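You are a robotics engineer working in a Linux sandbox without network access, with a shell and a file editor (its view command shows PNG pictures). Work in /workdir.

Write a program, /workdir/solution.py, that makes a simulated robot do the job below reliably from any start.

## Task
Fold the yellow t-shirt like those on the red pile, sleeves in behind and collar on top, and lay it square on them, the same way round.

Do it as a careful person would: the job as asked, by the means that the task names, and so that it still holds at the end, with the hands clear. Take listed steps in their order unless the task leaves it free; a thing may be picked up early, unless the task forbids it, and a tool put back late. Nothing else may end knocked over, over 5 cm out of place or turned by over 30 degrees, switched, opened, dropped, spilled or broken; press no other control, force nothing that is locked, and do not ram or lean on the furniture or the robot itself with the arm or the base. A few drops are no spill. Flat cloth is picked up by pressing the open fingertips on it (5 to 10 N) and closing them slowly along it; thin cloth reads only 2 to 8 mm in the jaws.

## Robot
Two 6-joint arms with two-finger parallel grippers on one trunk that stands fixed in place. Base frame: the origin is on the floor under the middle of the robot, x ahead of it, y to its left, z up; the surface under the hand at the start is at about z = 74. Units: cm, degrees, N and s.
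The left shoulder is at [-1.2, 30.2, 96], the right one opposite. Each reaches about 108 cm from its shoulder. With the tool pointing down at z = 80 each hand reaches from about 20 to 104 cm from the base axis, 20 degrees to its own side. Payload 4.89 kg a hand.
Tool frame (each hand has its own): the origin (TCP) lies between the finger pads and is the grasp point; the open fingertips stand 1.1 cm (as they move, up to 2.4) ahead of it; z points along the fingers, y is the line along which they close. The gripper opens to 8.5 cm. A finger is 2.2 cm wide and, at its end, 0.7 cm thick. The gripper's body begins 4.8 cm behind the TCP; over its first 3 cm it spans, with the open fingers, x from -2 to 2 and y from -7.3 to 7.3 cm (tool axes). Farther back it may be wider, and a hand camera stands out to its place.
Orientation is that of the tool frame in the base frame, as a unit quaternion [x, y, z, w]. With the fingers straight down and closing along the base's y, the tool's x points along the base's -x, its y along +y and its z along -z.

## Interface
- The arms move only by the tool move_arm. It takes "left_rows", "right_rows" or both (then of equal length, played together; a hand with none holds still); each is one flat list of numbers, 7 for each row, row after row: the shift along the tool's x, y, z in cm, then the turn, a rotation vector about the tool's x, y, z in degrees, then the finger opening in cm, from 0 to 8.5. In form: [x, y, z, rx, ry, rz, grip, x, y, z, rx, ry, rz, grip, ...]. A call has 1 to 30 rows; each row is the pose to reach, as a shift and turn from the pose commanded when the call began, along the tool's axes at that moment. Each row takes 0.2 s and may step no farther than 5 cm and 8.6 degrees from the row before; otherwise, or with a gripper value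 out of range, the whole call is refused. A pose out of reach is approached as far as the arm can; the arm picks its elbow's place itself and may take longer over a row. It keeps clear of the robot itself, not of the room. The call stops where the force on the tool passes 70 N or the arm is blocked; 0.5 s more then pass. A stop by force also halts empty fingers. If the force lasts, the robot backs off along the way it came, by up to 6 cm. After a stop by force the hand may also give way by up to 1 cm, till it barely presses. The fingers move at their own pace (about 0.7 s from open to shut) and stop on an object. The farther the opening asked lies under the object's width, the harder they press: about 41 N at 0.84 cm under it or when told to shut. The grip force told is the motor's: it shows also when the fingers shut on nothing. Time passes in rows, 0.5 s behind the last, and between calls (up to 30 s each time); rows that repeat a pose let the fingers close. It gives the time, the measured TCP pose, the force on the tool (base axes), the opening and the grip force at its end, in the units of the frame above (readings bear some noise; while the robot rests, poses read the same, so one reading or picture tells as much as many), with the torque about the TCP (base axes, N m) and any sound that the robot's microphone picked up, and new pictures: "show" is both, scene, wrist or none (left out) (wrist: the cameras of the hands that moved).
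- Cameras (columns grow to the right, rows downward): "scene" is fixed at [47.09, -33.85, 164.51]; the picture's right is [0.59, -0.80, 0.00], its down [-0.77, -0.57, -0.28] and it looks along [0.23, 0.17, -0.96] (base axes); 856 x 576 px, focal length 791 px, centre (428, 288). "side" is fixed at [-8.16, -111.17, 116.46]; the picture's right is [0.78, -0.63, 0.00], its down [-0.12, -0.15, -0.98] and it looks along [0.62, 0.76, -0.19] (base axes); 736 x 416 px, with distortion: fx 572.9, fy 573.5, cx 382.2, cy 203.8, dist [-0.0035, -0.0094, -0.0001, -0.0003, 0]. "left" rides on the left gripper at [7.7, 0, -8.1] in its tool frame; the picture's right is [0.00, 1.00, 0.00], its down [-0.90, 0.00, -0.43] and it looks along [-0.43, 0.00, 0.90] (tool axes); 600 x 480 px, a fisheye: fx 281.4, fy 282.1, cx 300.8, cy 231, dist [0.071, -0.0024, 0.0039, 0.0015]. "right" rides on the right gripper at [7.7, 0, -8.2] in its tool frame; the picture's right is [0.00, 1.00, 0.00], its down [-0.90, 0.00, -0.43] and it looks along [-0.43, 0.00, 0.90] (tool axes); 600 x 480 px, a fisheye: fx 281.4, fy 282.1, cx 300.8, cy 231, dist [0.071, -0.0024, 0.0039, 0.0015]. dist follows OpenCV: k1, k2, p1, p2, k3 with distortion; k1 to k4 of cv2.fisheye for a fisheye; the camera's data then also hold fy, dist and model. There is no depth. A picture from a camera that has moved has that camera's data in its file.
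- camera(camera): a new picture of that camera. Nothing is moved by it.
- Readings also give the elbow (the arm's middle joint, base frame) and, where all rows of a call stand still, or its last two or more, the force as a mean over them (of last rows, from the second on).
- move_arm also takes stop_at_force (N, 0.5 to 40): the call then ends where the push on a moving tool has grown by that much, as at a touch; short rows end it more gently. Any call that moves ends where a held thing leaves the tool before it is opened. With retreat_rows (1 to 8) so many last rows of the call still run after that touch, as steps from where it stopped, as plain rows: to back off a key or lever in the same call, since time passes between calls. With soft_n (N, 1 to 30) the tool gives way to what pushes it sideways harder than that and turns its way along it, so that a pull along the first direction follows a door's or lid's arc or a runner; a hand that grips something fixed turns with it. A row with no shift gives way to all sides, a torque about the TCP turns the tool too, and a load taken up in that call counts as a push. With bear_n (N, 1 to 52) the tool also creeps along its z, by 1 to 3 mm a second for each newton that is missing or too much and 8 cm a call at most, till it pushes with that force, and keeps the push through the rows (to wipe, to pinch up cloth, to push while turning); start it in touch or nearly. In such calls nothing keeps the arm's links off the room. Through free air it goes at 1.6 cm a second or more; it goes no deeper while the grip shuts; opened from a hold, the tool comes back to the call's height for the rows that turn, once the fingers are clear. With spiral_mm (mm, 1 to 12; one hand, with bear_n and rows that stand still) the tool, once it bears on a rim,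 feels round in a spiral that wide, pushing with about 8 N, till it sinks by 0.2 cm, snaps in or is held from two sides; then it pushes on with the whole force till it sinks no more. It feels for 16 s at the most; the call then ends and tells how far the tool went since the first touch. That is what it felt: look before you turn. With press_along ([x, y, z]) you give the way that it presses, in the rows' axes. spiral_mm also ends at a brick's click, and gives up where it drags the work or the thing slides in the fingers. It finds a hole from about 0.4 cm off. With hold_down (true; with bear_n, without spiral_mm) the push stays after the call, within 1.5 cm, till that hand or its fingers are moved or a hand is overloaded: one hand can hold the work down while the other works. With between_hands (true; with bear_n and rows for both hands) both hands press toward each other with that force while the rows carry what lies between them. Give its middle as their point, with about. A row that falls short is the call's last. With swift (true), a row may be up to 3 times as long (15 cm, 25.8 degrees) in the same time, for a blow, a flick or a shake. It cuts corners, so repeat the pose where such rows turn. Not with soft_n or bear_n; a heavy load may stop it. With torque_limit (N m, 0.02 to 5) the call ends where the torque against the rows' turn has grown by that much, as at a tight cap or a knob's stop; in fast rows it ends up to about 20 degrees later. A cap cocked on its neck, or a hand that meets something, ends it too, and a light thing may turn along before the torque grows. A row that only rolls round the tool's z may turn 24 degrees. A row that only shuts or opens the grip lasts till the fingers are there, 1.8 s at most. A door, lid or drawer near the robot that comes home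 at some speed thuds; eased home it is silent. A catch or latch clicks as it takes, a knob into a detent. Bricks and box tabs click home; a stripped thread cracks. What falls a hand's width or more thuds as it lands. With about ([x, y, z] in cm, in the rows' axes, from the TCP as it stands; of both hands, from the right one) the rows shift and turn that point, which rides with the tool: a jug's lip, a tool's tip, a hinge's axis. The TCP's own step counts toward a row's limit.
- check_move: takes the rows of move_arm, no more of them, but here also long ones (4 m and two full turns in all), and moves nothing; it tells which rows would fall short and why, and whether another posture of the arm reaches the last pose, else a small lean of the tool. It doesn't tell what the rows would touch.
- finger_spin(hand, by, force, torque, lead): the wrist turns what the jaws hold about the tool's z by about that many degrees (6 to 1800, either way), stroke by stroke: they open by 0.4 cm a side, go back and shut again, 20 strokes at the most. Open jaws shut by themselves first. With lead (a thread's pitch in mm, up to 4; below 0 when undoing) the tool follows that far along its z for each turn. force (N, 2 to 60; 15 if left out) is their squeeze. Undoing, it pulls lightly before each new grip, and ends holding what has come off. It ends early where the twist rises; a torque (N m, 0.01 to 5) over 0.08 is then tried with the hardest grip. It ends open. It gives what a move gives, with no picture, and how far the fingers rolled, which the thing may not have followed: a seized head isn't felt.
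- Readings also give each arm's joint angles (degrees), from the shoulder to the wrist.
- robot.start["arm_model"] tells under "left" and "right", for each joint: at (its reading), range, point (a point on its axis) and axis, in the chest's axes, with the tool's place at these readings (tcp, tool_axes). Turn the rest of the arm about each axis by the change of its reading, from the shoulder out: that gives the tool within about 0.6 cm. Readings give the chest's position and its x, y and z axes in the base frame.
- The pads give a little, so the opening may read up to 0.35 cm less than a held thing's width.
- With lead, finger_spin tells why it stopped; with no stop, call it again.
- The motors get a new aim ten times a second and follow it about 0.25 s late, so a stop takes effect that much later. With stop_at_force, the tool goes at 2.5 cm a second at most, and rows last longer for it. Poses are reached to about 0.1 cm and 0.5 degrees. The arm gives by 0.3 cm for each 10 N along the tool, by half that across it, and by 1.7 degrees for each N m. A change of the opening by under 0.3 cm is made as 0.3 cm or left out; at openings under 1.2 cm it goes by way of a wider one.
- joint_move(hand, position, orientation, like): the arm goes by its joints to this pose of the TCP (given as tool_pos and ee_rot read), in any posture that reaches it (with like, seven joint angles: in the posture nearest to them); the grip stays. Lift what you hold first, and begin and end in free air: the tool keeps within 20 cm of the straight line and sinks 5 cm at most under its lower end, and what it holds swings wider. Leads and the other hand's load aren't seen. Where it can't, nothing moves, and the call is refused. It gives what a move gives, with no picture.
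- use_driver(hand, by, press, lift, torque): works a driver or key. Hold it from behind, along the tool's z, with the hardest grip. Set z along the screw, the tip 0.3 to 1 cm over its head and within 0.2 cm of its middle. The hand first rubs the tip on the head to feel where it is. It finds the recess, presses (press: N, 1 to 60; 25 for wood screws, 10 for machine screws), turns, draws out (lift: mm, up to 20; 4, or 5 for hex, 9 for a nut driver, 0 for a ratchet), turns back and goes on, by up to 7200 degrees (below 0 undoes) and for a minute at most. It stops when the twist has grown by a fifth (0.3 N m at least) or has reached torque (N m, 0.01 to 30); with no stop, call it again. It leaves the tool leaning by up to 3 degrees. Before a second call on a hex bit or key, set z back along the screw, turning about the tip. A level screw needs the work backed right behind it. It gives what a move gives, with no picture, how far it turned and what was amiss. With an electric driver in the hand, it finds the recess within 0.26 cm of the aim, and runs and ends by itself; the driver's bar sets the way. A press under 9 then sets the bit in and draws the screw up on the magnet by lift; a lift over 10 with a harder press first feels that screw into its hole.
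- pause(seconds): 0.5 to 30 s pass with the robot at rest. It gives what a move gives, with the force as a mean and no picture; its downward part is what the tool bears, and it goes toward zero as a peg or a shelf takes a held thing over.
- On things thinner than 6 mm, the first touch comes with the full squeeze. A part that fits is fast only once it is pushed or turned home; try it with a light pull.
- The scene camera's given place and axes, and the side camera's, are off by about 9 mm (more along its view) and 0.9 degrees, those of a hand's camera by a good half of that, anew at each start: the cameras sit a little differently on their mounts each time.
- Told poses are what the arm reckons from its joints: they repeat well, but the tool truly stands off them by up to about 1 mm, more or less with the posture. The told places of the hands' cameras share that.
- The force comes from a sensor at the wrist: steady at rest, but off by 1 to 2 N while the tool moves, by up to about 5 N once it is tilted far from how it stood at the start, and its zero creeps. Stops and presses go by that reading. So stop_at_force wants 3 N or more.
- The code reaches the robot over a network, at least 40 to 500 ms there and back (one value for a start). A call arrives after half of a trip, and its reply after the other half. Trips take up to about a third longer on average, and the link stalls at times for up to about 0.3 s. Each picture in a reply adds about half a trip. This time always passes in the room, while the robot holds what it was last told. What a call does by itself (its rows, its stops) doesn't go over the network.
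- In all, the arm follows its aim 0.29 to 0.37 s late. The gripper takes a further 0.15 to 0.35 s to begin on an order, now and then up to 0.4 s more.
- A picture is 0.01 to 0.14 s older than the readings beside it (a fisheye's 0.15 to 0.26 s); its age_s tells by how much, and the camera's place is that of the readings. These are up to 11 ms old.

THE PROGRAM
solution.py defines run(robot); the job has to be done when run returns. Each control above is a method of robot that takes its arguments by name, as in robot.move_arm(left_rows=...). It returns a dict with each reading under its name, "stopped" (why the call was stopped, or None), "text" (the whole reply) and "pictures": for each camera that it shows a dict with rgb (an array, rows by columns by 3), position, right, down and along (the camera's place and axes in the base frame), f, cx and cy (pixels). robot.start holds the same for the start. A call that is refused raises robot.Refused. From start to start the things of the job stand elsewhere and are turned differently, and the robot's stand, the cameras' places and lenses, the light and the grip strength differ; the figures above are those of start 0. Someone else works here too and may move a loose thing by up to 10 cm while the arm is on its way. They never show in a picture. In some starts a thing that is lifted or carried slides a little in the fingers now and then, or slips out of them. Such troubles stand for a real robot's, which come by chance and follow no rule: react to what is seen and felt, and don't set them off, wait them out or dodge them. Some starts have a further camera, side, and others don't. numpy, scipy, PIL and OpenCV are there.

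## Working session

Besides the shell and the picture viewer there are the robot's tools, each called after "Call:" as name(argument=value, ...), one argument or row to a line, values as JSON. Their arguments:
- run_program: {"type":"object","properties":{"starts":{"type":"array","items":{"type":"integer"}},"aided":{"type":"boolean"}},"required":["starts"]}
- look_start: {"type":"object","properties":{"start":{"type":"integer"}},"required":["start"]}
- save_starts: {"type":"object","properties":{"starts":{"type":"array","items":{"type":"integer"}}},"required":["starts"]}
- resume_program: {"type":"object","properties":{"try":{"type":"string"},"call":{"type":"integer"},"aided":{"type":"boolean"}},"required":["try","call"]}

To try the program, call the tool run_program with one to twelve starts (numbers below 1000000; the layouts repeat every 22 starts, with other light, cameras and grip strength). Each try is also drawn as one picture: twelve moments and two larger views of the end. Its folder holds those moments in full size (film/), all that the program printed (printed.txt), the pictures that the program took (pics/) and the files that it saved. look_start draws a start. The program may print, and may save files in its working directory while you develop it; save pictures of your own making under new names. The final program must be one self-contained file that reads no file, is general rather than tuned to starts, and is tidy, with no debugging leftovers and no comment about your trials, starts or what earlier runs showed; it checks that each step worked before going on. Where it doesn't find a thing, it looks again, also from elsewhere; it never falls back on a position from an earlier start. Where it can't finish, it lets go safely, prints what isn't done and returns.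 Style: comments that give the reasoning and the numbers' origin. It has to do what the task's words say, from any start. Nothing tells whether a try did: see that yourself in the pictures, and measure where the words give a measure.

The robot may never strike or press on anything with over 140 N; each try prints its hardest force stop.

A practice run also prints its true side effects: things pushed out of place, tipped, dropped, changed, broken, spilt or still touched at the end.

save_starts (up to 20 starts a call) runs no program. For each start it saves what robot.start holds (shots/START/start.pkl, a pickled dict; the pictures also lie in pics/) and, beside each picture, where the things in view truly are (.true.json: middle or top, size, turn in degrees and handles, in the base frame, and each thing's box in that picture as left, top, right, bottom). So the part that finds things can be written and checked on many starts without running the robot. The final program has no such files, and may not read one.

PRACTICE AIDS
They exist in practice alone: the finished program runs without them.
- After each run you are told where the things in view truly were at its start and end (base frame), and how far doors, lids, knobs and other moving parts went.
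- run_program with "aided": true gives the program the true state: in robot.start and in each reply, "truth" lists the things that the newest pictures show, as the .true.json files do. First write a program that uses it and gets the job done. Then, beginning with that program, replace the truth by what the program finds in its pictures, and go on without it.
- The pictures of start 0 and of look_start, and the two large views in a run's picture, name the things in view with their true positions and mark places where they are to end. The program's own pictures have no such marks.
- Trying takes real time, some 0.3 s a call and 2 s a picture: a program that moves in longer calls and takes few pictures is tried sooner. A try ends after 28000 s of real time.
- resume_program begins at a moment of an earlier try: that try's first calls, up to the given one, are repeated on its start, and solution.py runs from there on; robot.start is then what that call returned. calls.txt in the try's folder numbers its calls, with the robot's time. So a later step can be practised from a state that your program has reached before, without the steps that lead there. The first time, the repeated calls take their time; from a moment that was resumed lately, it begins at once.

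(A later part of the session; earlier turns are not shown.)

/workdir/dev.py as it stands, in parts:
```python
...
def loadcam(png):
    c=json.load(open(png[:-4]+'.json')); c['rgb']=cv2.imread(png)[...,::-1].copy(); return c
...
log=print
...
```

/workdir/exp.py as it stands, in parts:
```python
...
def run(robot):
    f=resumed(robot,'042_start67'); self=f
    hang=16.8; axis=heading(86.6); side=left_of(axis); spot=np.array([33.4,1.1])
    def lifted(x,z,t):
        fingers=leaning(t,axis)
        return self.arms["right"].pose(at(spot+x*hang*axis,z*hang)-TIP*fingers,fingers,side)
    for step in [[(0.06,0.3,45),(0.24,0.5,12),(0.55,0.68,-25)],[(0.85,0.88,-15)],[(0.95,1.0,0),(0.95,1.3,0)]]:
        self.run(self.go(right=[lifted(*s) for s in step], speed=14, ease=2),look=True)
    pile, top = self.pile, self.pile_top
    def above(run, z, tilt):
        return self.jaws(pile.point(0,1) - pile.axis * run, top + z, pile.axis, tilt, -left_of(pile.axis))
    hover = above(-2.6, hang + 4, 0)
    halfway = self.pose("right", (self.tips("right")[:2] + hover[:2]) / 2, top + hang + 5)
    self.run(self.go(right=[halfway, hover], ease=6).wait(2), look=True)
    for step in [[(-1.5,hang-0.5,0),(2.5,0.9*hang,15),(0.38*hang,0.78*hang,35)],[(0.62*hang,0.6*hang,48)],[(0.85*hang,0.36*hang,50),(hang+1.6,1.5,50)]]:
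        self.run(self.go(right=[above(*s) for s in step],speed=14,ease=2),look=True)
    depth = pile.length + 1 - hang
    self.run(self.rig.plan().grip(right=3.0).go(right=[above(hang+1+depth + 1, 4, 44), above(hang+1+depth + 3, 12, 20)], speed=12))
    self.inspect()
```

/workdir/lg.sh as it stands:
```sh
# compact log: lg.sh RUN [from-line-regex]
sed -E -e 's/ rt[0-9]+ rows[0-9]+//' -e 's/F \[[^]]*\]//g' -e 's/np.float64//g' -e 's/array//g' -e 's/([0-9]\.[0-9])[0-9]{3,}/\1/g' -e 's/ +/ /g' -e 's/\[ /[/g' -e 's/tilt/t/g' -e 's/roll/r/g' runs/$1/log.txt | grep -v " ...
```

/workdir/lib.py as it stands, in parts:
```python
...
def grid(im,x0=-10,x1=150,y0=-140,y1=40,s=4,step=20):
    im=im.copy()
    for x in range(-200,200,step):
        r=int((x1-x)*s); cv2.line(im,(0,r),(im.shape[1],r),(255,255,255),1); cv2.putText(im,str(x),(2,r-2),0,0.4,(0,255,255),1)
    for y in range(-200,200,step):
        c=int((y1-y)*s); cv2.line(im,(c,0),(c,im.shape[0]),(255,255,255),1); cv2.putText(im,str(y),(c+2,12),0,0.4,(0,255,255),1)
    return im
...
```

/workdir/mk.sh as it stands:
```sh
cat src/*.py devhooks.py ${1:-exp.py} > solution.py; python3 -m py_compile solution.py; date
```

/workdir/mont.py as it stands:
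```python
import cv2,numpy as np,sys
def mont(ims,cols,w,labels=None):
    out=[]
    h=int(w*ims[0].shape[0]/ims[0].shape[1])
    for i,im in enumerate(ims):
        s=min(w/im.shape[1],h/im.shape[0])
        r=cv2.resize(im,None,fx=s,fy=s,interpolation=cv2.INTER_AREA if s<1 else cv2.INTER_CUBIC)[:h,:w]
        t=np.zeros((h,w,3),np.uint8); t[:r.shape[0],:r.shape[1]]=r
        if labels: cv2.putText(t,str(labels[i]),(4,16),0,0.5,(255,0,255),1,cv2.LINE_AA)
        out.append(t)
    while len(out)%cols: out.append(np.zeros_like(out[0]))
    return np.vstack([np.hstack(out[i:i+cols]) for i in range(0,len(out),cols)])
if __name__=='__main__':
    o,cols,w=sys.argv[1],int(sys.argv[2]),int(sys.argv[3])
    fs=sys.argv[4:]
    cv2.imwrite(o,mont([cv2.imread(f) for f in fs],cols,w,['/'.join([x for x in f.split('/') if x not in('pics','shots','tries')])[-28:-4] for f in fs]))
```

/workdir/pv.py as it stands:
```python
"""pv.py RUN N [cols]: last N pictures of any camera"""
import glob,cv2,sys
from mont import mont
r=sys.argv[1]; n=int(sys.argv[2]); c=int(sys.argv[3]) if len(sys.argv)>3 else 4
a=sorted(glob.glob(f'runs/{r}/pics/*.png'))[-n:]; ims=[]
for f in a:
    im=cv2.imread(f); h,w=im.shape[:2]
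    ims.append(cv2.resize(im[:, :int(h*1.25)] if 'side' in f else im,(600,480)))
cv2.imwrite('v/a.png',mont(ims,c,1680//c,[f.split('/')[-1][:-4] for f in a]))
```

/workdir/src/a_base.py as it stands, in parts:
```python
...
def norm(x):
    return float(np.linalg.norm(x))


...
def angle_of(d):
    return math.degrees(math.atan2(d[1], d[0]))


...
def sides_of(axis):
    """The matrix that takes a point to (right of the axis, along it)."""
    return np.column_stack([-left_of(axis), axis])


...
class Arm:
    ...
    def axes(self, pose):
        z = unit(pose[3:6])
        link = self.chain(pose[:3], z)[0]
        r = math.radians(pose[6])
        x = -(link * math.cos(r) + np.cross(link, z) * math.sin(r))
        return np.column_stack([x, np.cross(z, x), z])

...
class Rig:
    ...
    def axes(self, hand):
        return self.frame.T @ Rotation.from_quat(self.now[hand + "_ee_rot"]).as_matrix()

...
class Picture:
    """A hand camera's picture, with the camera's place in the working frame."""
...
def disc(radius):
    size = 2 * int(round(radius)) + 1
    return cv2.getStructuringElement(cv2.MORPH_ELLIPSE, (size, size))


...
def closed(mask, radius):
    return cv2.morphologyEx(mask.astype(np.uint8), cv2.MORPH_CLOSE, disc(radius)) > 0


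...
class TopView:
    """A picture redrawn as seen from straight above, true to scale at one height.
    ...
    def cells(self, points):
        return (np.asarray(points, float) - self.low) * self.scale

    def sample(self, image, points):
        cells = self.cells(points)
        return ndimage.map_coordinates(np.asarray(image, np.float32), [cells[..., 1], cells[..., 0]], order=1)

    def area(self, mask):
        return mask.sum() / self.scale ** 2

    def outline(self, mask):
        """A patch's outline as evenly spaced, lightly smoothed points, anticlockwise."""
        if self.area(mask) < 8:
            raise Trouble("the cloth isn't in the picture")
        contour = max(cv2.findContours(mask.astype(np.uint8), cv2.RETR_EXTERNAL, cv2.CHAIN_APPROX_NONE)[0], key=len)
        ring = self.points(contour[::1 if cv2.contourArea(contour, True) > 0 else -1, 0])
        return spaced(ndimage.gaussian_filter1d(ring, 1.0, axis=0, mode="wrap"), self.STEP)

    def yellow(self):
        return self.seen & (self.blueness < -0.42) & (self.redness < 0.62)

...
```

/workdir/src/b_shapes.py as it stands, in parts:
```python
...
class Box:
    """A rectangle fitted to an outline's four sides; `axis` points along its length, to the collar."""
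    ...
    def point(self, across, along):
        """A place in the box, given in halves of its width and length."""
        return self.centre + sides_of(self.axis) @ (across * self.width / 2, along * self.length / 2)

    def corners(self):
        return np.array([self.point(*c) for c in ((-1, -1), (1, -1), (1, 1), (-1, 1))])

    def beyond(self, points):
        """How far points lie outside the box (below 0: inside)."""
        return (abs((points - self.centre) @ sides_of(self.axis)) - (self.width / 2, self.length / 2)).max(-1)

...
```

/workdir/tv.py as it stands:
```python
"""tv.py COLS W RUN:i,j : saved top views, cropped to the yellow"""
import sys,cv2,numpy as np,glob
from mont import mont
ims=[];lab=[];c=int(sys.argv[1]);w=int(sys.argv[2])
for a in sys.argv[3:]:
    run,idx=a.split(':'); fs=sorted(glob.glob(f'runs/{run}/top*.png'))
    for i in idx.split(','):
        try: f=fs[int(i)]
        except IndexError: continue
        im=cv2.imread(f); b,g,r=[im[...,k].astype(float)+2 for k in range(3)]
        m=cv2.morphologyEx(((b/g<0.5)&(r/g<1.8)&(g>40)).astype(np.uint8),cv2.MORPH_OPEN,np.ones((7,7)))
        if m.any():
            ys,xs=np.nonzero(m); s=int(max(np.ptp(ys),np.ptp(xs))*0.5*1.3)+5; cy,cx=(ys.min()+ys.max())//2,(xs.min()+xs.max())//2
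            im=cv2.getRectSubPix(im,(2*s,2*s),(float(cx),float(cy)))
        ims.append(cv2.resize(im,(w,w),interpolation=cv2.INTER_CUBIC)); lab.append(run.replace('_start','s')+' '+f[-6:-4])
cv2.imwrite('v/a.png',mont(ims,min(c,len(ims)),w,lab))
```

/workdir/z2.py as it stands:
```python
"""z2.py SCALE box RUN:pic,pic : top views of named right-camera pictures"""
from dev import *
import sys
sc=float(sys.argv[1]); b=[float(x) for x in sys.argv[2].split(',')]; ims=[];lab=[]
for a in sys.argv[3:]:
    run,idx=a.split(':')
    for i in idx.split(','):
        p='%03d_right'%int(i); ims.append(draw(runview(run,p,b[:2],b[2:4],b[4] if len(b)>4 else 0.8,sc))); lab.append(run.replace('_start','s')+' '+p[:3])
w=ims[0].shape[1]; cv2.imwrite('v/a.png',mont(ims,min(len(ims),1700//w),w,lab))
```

Call:
resume_program(
  try="042_start67",
  call=46,
)

```text
start 67: the program ran to its end; ended at 222 s after 9 calls; force stops 0; side effects: none; picture: runs/045_start67/film.png
truly, at the start (base frame, cm): yellow t-shirt middle [67.7, -35.4, 76.6], its own corners (two of the hem, then the upper outer ends) [[62.4, -32.6, 74.6], [67.7, -31.7, 74.2], [65.7, -38.3, 74.1], [78.8, -26.0, 74.7]], the middle of its top edge [73.2, -36.1, 74.2], 20% lying open; folded red t-shirt middle [38.8, -66.1, 77.1], turned -128.0 degrees; folded red t-shirt middle [39.7, -67.2, 75.0], turned -130.0 degrees
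truly, at the end (base frame, cm): yellow t-shirt middle [37.3, -65.8, 79.9], its own corners (two of the hem, then the upper outer ends) [[47.7, -69.9, 78.4], [43.2, -73.0, 78.7], [40.3, -61.6, 80.1], [37.9, -66.1, 80.0]], the middle of its top edge [46.2, -74.8, 78.3], 24% lying open; folded red t-shirt middle [38.8, -66.1, 77.1], turned -128.0 degrees; folded red t-shirt middle [39.7, -67.2, 75.0], turned -130.0 degrees
final [-1.6 -0.2  0.8  0.6] -1.8 1.4
```

```bash
cd /workdir; sh lg.sh 045_start67; python3 pv.py 045_start67 8 4
```

```text
t198.3 l [29.8 -48.1 33.9] t0 r-15 w8.47 r [33.9 10.3 11.5] t24 r52 w0.79 
t200.1 l [29.8 -48.1 33.9] t0 r-15 w8.47 r [34.2 15.4 14.7] t15 r51 w0.79 
t202.1 l [29.8 -48.1 33.9] t0 r-15 w8.47 r [34.4 17. 21.8] t0 r47 w0.79 
t209.1 l [29.8 -48.1 33.9] t0 r-15 w8.47 r [76.5 31.5 24.6] t0 r-76 w0.76 
t211.6 l [29.8 -48.1 33.9] t0 r-15 w8.47 r [77.7 22.6 16.9] t34 r-69 w0.76 
t213.2 l [29.8 -48.1 33.9] t0 r-15 w8.47 r [78.1 18.8 13.9] t28 r-66 w0.76 
t215.4 l [29.8 -48.1 33.9] t0 r-15 w8.47 r [79.2 10.7 5.4] t10 r-64 w0.76 
t218.6 l [29.8 -48.1 33.9] t0 r-15 w8.47 r [80.4 1.2 15.7] t11 r-65 w2.95 
t222.3 l [29.8 -48.1 33.9] t0 r-15 w8.47 r [78.2 23.7 29.7] t0 r9 w8.52 
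final [-1.6 -0.2 0.8 0.6] -1.8 1.4 -2.7
```

View /workdir/v/a.png

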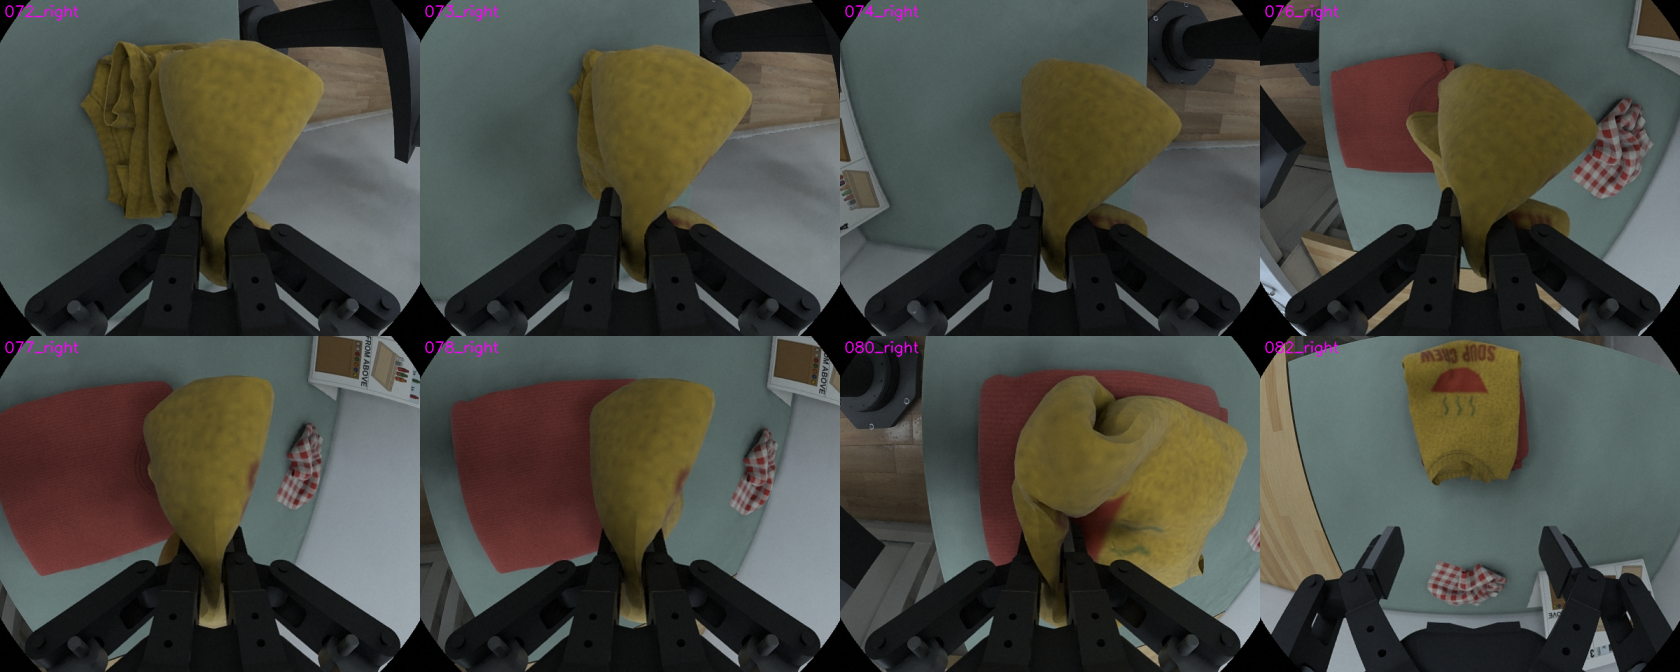

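```bash
cd /workdir && python3 tv.py 4 420 045_start67:-1 043_start67:-1 042_start70:-1 042_start49:-1 042_start50:-1 038_start44:-1 038_start46:-1 029_start32:-1
```

```text
(no output)
```

View /workdir/v/a.png

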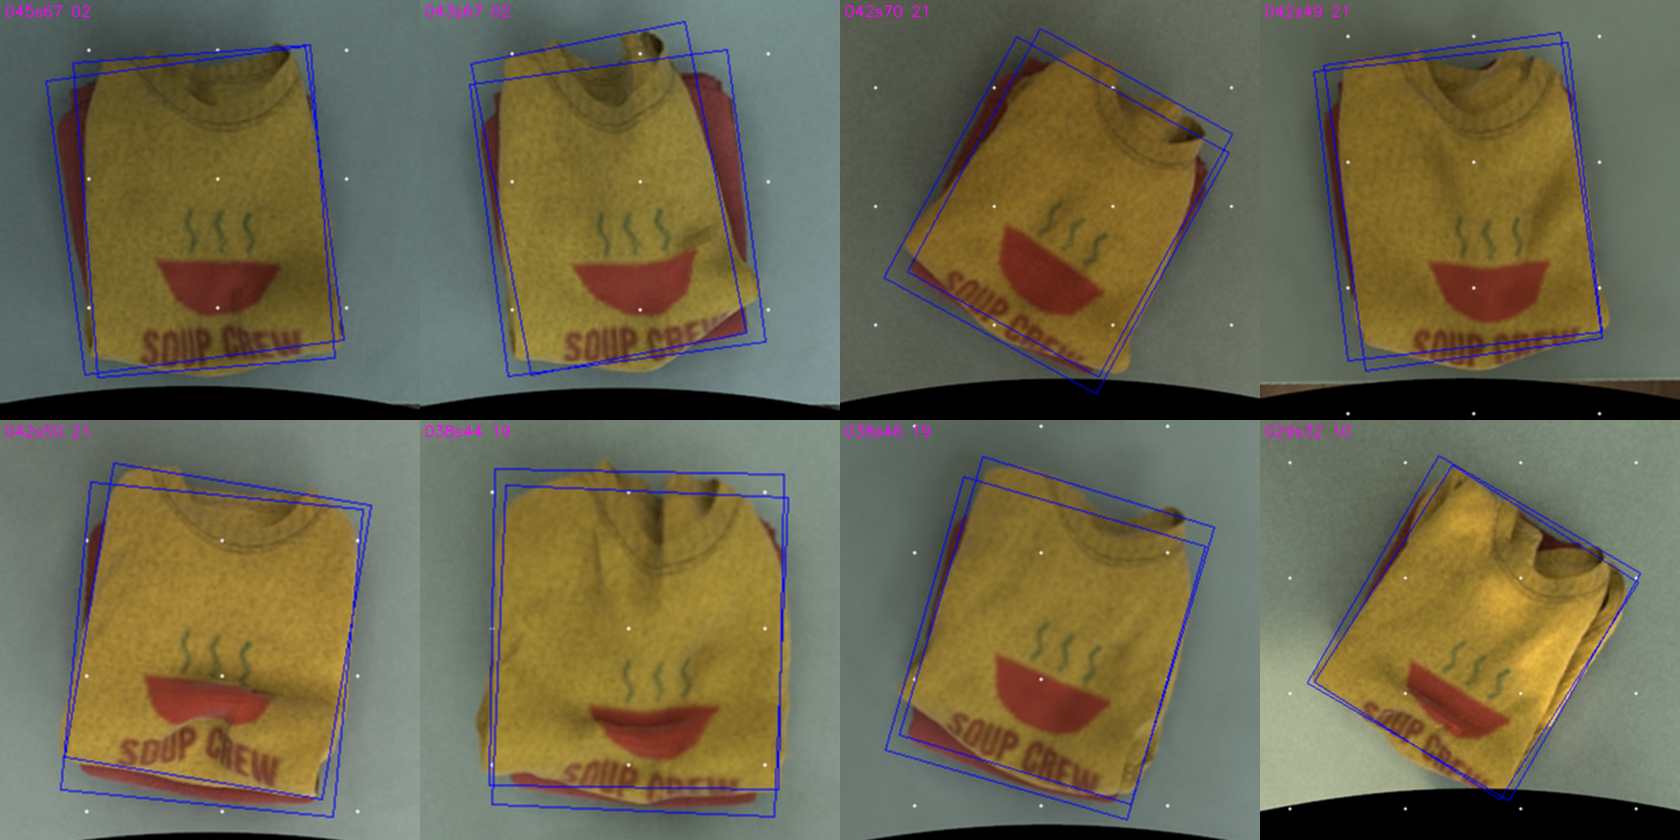

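```bash
cd /workdir && python3 z2.py 14 20,24,50,54 042_start67:51 042_start70:51 042_start49:50 042_start50:50 042_start67:56 042_start70:56 042_start49:56 042_start50:55
```

```text
(no output)
```

View /workdir/v/a.png

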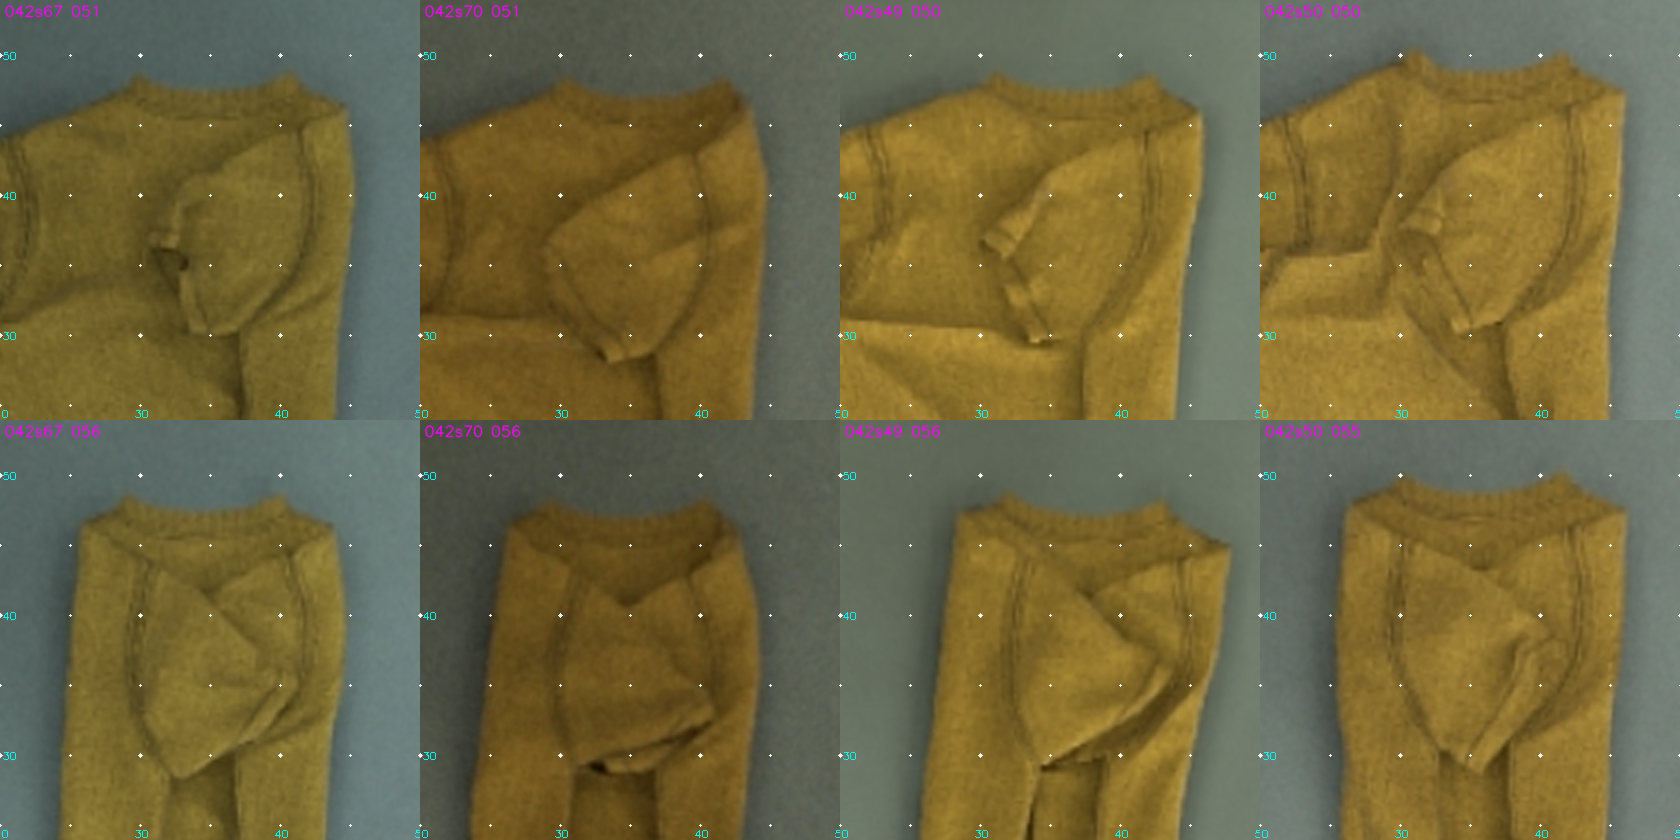

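```bash
cd /workdir && sh lg.sh 038_start45 | tail -14; tail -9 runs/038_start45/calls.txt; grep -n "hang\b.*=\|spot *=" runs/041_start45/solution.py | tail -4
```

```text
t163.5 l [30.1 -48.1 33.6] t0 r-18 w8.52 r [45. 15.1 29.9] t0 r-34 w8.52 
t166.4 l [30.1 -48.1 33.7] t0 r-19 w8.52 r [79.8 24. 27.7] t0 r8 w8.52 
pile 3.6 [79.8 18.1] 97.9 21.0 23.8
t170.3 l [30.1 -48.1 33.7] t0 r-19 w8.52 r [25.9 10.1 36. ] t0 r-50 w8.52 
packet [35.9 7.8] 92.7 23.3 21.9 0.7 edge 0.4 2.9 19.0
t176.4 l [30.1 -48.1 33.7] t0 r-19 w8.52 r [36.1 -0.1 0.3] t73 r41 w8.52 
t179.1 l [30.1 -48.1 33.7] t0 r-19 w8.52 r [36.1 -0.3 0.4] t73 r41 w0.48 
t182.8 l [30.1 -48.1 33.7] t0 r-18 w8.52 r [35.5 15.1 23.9] t0 r51 w0.40 
t190.7 l [30.1 -48.1 33.7] t0 r-19 w8.52 r [77.6 33.8 26.7] t0 r-77 w0.40 
follow [425.5 408.9 409.2 403.8] [0.5 -0.8]
t194.2 l [30.1 -48.1 33.7] t0 r-19 w8.52 r [80.6 11.9 5.4] t10 r-65 w0.40 
t197.4 l [30.1 -48.1 33.7] t0 r-19 w8.52 r [82. 2.2 15.6] t10 r-64 w3.00 
t201.0 l [30.1 -48.1 33.7] t0 r-19 w8.52 r [79.9 24.2 29.7] t0 r8 w8.52 
final [-0.4 0.1 -2.5 1.1] 0.0 -0.9 -10.7
42 170.3 s move_arm
43 176.4 s move_arm
44 179.1 s move_arm
45 182.8 s move_arm
46 189.6 s move_arm
47 190.7 s move_arm
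48 194.2 s move_arm
49 197.4 s move_arm
50 201.0 s move_arm
1161:            self.run(self.go(right=above(hang + 3, hang + 4, 0), ease=6).wait(1))
1236:    axis=heading(92); side=left_of(axis); spot=f.tips('right')[:2]
1239:    edge=np.array([spot[0],0.4]); hang=17.2
1243:    spot=edge+0.3*axis
```

```bash
cd /workdir && sed -i "s/042_start67/038_start45/; s/hang=16.8; axis=heading(86.6); side=left_of(axis); spot=np.array(\[33.4,1.1\])/hang=19.0; axis=heading(92); side=left_of(axis); spot=np.array([36.1,-0.3])/" exp.py && sh mk.sh
```

```text
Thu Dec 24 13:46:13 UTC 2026
```

Call:
resume_program(
  try="038_start45",
  call=44,
)

```text
start 45: the program ran to its end; ended at 207 s after 10 calls; force stops 0; side effects: none; picture: runs/046_start45/film.png
truly, at the start (base frame, cm): yellow t-shirt middle [67.7, -35.4, 76.6], its own corners (two of the hem, then the upper outer ends) [[62.4, -32.6, 74.6], [67.7, -31.7, 74.2], [65.7, -38.3, 74.1], [78.8, -26.0, 74.7]], the middle of its top edge [73.2, -36.1, 74.2], 20% lying open; folded red t-shirt middle [38.8, -66.1, 77.1], turned -128.0 degrees; folded red t-shirt middle [39.7, -67.2, 75.0], turned -130.0 degrees
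truly, at the end (base frame, cm): yellow t-shirt middle [40.3, -68.1, 80.2], its own corners (two of the hem, then the upper outer ends) [[47.2, -68.2, 78.6], [41.7, -72.3, 78.5], [43.2, -67.9, 79.6], [47.9, -69.2, 78.2]], the middle of its top edge [49.0, -74.2, 76.8], 24% lying open; folded red t-shirt middle [38.8, -66.1, 77.1], turned -128.0 degrees; folded red t-shirt middle [39.7, -67.2, 75.0], turned -130.0 degrees
final [-2.2 -0.5 -1.5  3.8] -2.6 2.3
```

```bash
cd /workdir; sh lg.sh 046_start45; python3 pv.py 046_start45 8 4
```

```text
t183.0 l [30.1 -48.1 33.7] t0 r-19 w8.52 r [35.7 10.3 12.8] t24 r56 w0.40 
t184.7 l [30.1 -48.1 33.7] t0 r-19 w8.52 r [35.6 15.8 16.7] t14 r55 w0.40 
t186.6 l [30.1 -48.1 33.7] t0 r-19 w8.52 r [35.4 17.7 24.7] t0 r52 w0.40 
t194.3 l [30.1 -48.1 33.7] t0 r-19 w8.52 r [77.8 32.4 26.7] t0 r-77 w0.40 
t196.6 l [30.1 -48.1 33.7] t0 r-19 w8.52 r [79.1 22.8 18.5] t34 r-69 w0.40 
t198.0 l [30.1 -48.1 33.7] t0 r-19 w8.52 r [79.7 18.2 15.1] t26 r-66 w0.40 
t200.1 l [30.1 -48.1 33.7] t0 r-19 w8.52 r [81. 9.6 5.3] t6 r-64 w0.40 
t203.5 l [30.1 -48.1 33.7] t0 r-19 w8.52 r [82. 1.2 15.6] t12 r-65 w3.00 
t207.0 l [30.1 -48.1 33.7] t0 r-19 w8.52 r [79.8 24.1 29.7] t0 r8 w8.52 
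final [-2.2 -0.5 -1.5 3.8] -2.5 2.2 4.3
```

View /workdir/v/a.png

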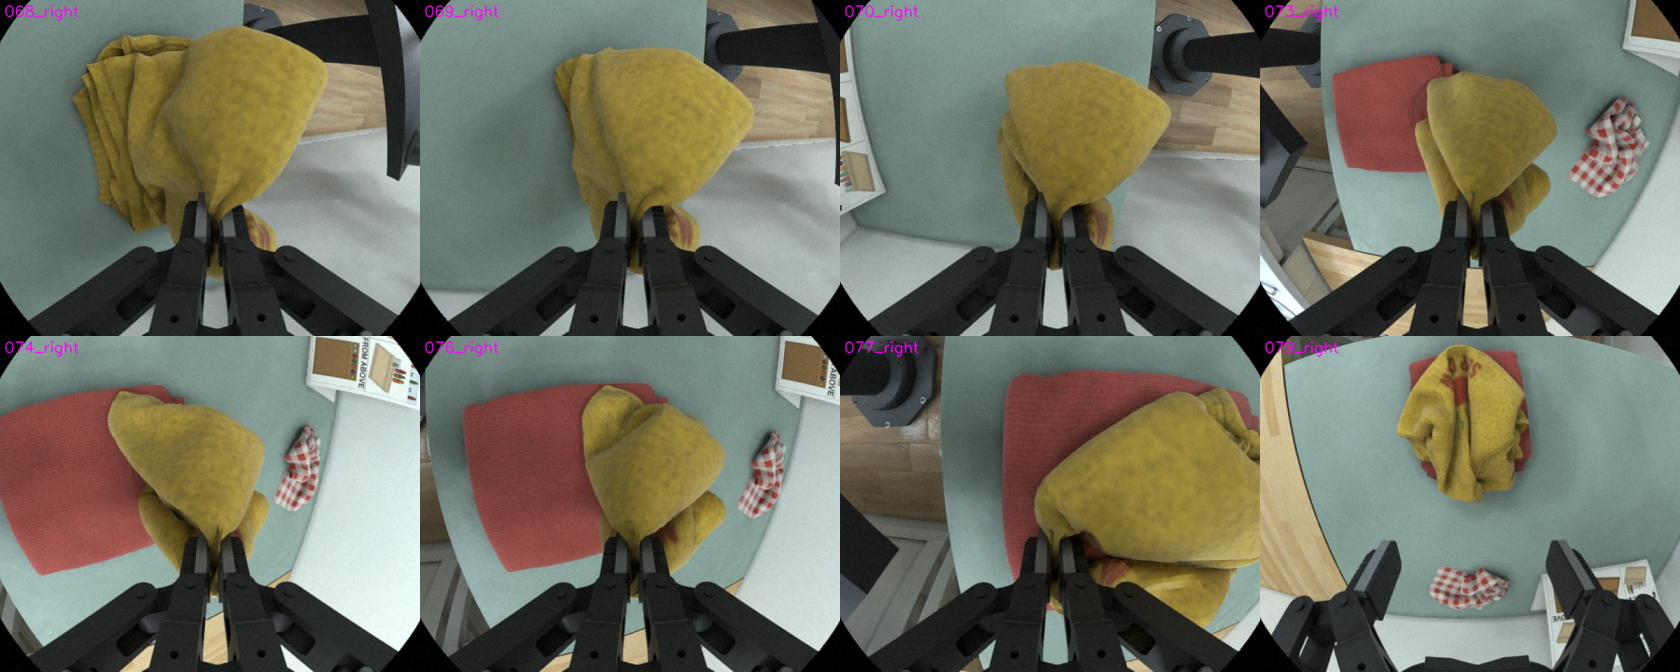

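```bash
cd /workdir && cat > t14.py <<'E'
from dev import *
import sys
runs=sys.argv[1:] or '029_start32 038_start44 038_start46 042_start49 042_start50 045_start67 042_start70 043_start67 038_start45 039_start45 040_start45 041_start45 042_start67 044_start67 046_start45'.split()
ims=[];lab=[]
for r in runs:
    try: z=pickle.load(open(f'runs/{r}/state.pkl','rb'))
    except Exception as e: print(r,e); continue
    pile=Box.__new__(Box); pile.__dict__.update(z['pile'])
    f=sorted(glob.glob(f'runs/{r}/pics/*_right.png'))[-1]
    p=Picture(loadcam(f),z['o'],z['f'])
    # tool axes from the camera's
    M=np.array([[0,1,0],[-0.9,0,-0.43],[-0.43,0,0.9]]).T
    p.place+=p.axes@np.linalg.inv(M)@z['shift']['right']
    view=TopView(p,pile.centre-24,pile.centre+24,z['top']+1.2,10.)
    mask=closed(view.shirt(),view.scale); mask=ndimage.binary_fill_holes(mask)
    shirt=Box(view.outline(mask),pile.axis)
    edges=np.array([pile.beyond(shirt.point(*s)) for s in ((-1,0),(1,0),(0,-1),(0,1))])
    light=np.log(view.rgb[...,:2].astype(np.float32).sum(2)+4)
    g=ndimage.gaussian_gradient_magnitude(light,0.25*view.scale)*view.scale
    plain=ndimage.distance_transform_edt(view.yellow()&mask&(abs(view.redness-np.median(view.redness[mask]))<0.12))>0.7*view.scale
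    plain&=ndimage.distance_transform_edt(mask)>1.5*view.scale
    plain&=np.linalg.norm(view.grid-shirt.point(0,1),axis=2)>7.5
    pr=mask&(view.redness>np.median(view.redness[mask])+0.3)
    c=(view.grid[pr].mean(0)-shirt.centre)@sides_of(shirt.axis) if pr.any() else 0
    cg=cKDTree(shirt.ring).query(shirt.corners())[0]
    print(r,'edges',edges.round(1),'dW %.1f dL %.1f'%(shirt.width-pile.width,shirt.length-pile.length),'turn %.0f'%(angle_of(shirt.axis)-angle_of(pile.axis)),'out %.1f %.1f'%(shirt.beyond(shirt.ring).max(),pile.beyond(shirt.ring).max()),'corner',cg.round(1),'fill %.2f'%(view.area(mask)/shirt.width/shirt.length),'crease',[round(view.area(plain&(g>t))) for t in (0.2,0.3,0.45)],'print %.0f'%view.area(pr),np.round(c,1))
    im=view.rgb.copy(); im[plain&(g>0.3)]=(0,255,255); im[~plain]=im[~plain]*0.7
    ims.append(im[::-1,:,::-1][60:-60,60:-60].copy()); lab.append(r)
cv2.imwrite('v/a.png',mont(ims,min(5,len(ims)),340,lab))
E
python3 t14.py
```

```text
029_start32 edges [-0.9 -0.2  0.3 -0.3] dW -1.1 dL -0.0 turn -2 out 0.9 1.2 corner [0.4 1.3 1.5 0.6] fill 0.98 crease [19, 6, 3] print 28 [ 1.6 -6.4]
038_start44 edges [ 0.6 -0.  -1.7  1.4] dW 0.6 dL -0.3 turn 2 out 1.0 1.9 corner [0.9 0.4 3.5 2.8] fill 0.95 crease [13, 3, 0] print 26 [ 1.3 -7.7]
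038_start46 edges [-0.8  0.1 -1.4  1.8] dW -0.7 dL 0.4 turn -1 out 0.9 2.0 corner [2.6 1.1 2.6 1.4] fill 0.94 crease [4, 1, 0] print 35 [ 0.7 -6.1]
042_start49 edges [-1.1 -0.2  0.8  0.7] dW -1.3 dL 1.5 turn 1 out 1.1 1.9 corner [2.2 0.8 2.8 1.7] fill 0.94 crease [10, 1, 0] print 36 [ 0.9 -7.7]
042_start50 edges [-0.8 -0.2 -1.8  1. ] dW -0.9 dL -0.8 turn -4 out 0.6 1.4 corner [0.1 0.9 2.1 1.5] fill 0.97 crease [8, 3, 0] print 26 [ 0.  -5.8]
045_start67 edges [-1.6 -0.2  0.8  0.6] dW -1.8 dL 1.4 turn -3 out 0.7 1.4 corner [1.5 0.8 1.8 2.3] fill 0.96 crease [3, 1, 0] print 34 [ 0.3 -6.6]
042_start70 edges [-1.5 -0.6 -1.3  1.6] dW -2.1 dL 0.2 turn -0 out 1.5 1.8 corner [1.4 0.8 2.5 3.2] fill 0.95 crease [5, 2, 0] print 38 [ 1.  -6.8]
043_start67 edges [-1.1 -2.2 -0.4  2. ] dW -3.2 dL 1.7 turn 4 out 1.6 2.3 corner [1.3 2.1 2.5 2.7] fill 0.94 crease [7, 1, 0] print 34 [ 0.8 -7.6]
038_start45 edges [-0.4  0.1 -2.5  1.1] dW 0.1 dL -1.0 turn -11 out 2.2 2.9 corner [3.4 3.8 1.1 2.7] fill 0.97 crease [109, 77, 46] print 8 [ 0.5 -8.4]
039_start45 edges [-1.9  0.1 -0.4 -0.3] dW -1.4 dL -0.3 turn -10 out 2.6 3.4 corner [3.6 3.7 2.1 0.3] fill 0.99 crease [81, 58, 35] print 8 [ 0.3 -9.5]
040_start45 edges [ 0.6 -0.6 -6.3  1.4] dW 0.1 dL -4.7 turn 7 out 1.4 1.9 corner [3.2 2.1 3.4 2.5] fill 0.93 crease [45, 22, 6] print 7 [1.9 0.2]
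041_start45 edges [-0.4 -0.3  1.8 -1.7] dW -0.7 dL 0.2 turn -4 out 2.8 2.9 corner [2.7 4.  3.1 3.4] fill 0.92 crease [96, 63, 34] print 7 [-0.5 -7.9]
042_start67 edges [-1.5 -0.8 -1.   2.7] dW -2.3 dL 1.8 turn 3 out 1.3 2.9 corner [3.7 1.5 2.  4.1] fill 0.90 crease [52, 28, 15] print 17 [ 1.5 -6.8]
044_start67 edges [-1.6 -0.8 -0.4  2.5] dW -2.4 dL 2.1 turn 2 out 1.3 2.8 corner [3.6 1.5 2.3 3.8] fill 0.91 crease [56, 33, 14] print 18 [ 1.6 -7.2]
046_start45 edges [-2.2 -0.5 -1.5  3.8] dW -2.6 dL 2.3 turn 4 out 3.0 4.1 corner [3.  3.6 3.6 3.6] fill 0.93 crease [71, 43, 28] print 15 [-0.5 -8.2]
```

View /workdir/v/a.png

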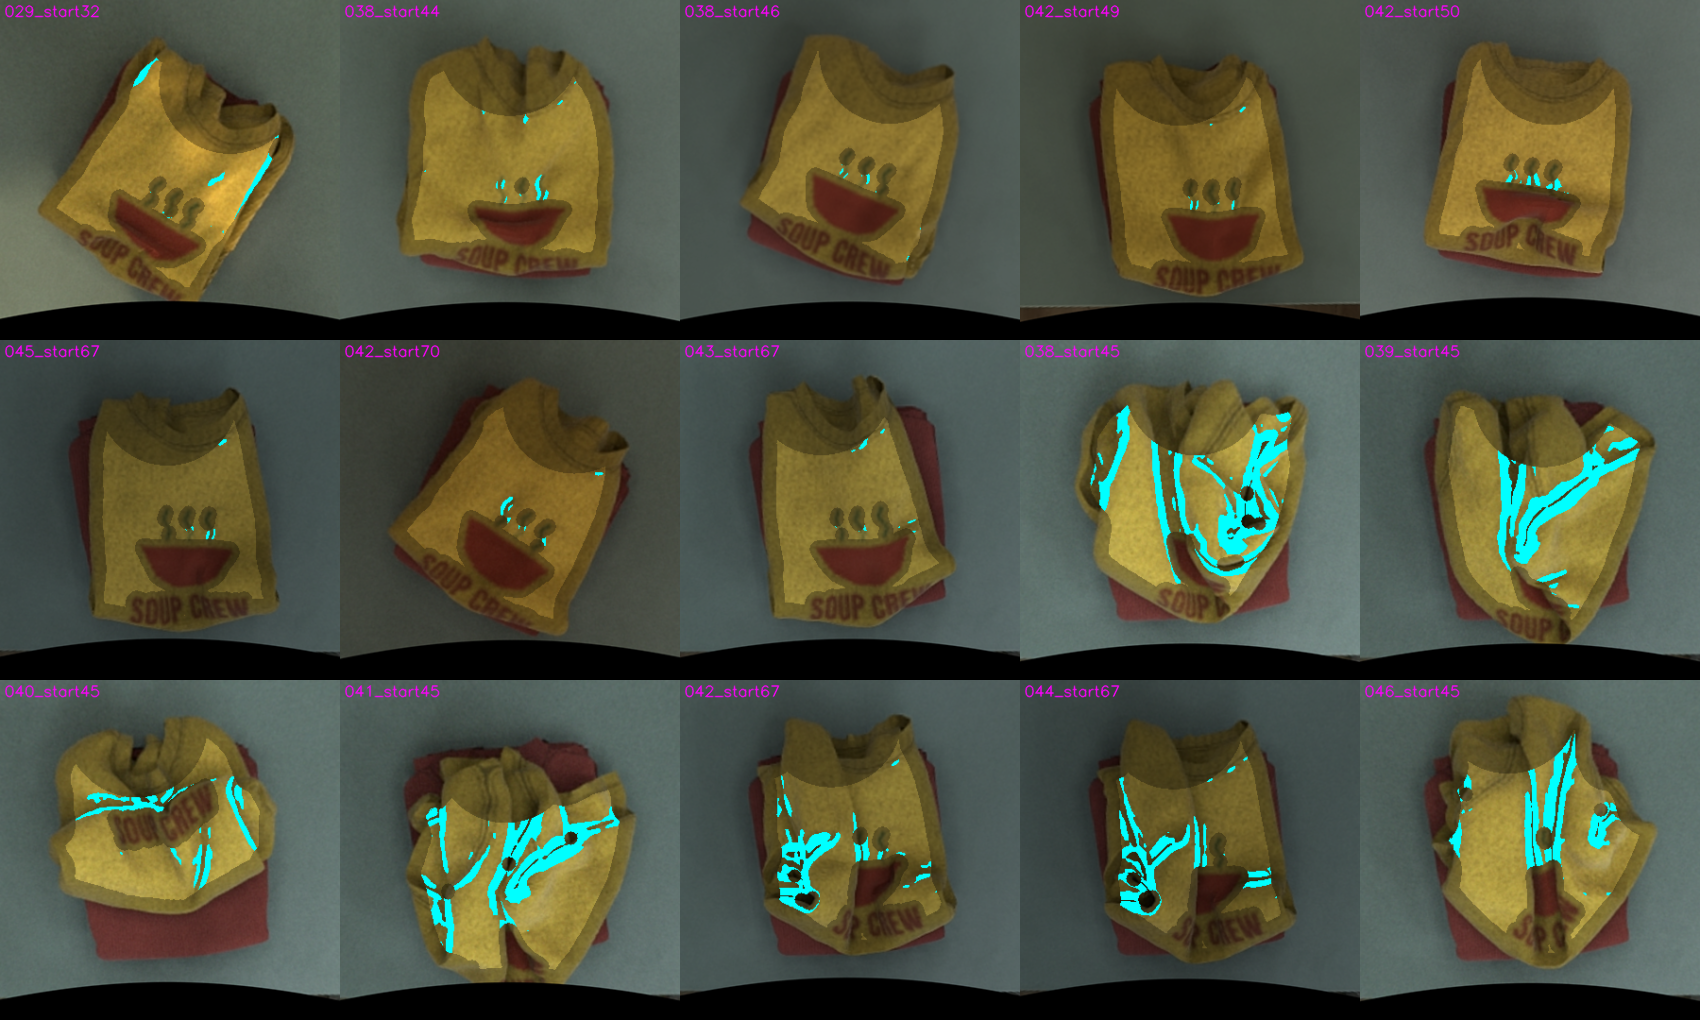

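```bash
cd /workdir && cat >> t14.py <<'E'
E
python3 - <<'E'
s=open('/workdir/t14.py').read()
s=s.replace("    im=view.rgb.copy();","""    seams=cv2.morphologyEx(cv2.GaussianBlur(light,(0,0),0.1*view.scale),cv2.MORPH_BLACKHAT,disc(0.5*view.scale))*(ndimage.distance_transform_edt(mask)>0.5*view.scale)
    seams=ndimage.gaussian_filter(np.minimum(seams,0.25),0.2*view.scale)
    t=np.radians(np.arange(-60,61,5.)); best=[]
    for rad in (5,6,7):
      arc=np.c_[rad*np.sin(t),rad*(1-np.cos(t))]
      for x in np.arange(-6,6.1,.25):
        for y in np.arange(-8,-3.4,.25):
            pts=shirt.point(0,1)+(arc+(x,y))@sides_of(shirt.axis).T
            best.append((np.sqrt(view.sample(seams,pts)).mean(),x,y,rad,pts))
    b=max(best,key=lambda b:b[0])
    tr=[l for l in open(f'runs/{r}/log.txt') if 'truth' in l]
    nk=None
    if tr:
        import re; q=re.findall(r'\\[([^\\]]*)\\]',tr[-1]); nk=(np.array(q[4].split(),float)[:2]-shirt.centre)@sides_of(shirt.axis)
    print('      collar',np.round(b[:4],2),'true',nk)
    im=view.rgb.copy(); cv2.polylines(im,[view.cells(b[4]).astype(np.int32)],False,(255,0,255),1);""")
open('/workdir/t14.py','w').write(s)
E
python3 t14.py | grep -A0 collar
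```

```text
      collar [ 0.26  1.5  -5.75  6.  ] true [0.15 8.98]
--
      collar [ 0.24  1.   -4.5   5.  ] true [2.05 9.35]
--
      collar [ 0.24  2.5  -5.    5.  ] true [ 0.97 10.46]
--
      collar [ 0.28  3.   -7.    5.  ] true [ 2.3  10.43]
--
      collar [ 0.27  0.25 -4.5   7.  ] true [-0.38 10.7 ]
--
      collar [ 0.27  2.5  -5.75  6.  ] true None
--
      collar [ 0.25  1.5  -4.5   5.  ] true [ 1.77 10.19]
--
      collar [ 0.26  2.5  -6.75  5.  ] true None
--
      collar [ 0.23 -4.5  -5.75  5.  ] true [0.29 9.14]
--
      collar [ 0.24  1.5  -5.25  7.  ] true [-0.41 10.6 ]
--
      collar [ 0.28  0.25 -4.75  5.  ] true [0.63 7.54]
--
      collar [ 0.2 -1.  -8.   5. ] true [-5.22  7.05]
--
      collar [ 0.22  3.5  -6.25  5.  ] true [ 1.39 10.34]
--
      collar [ 0.24  3.   -6.5   5.  ] true None
--
      collar [ 0.22  1.75 -8.    5.  ] true None
```

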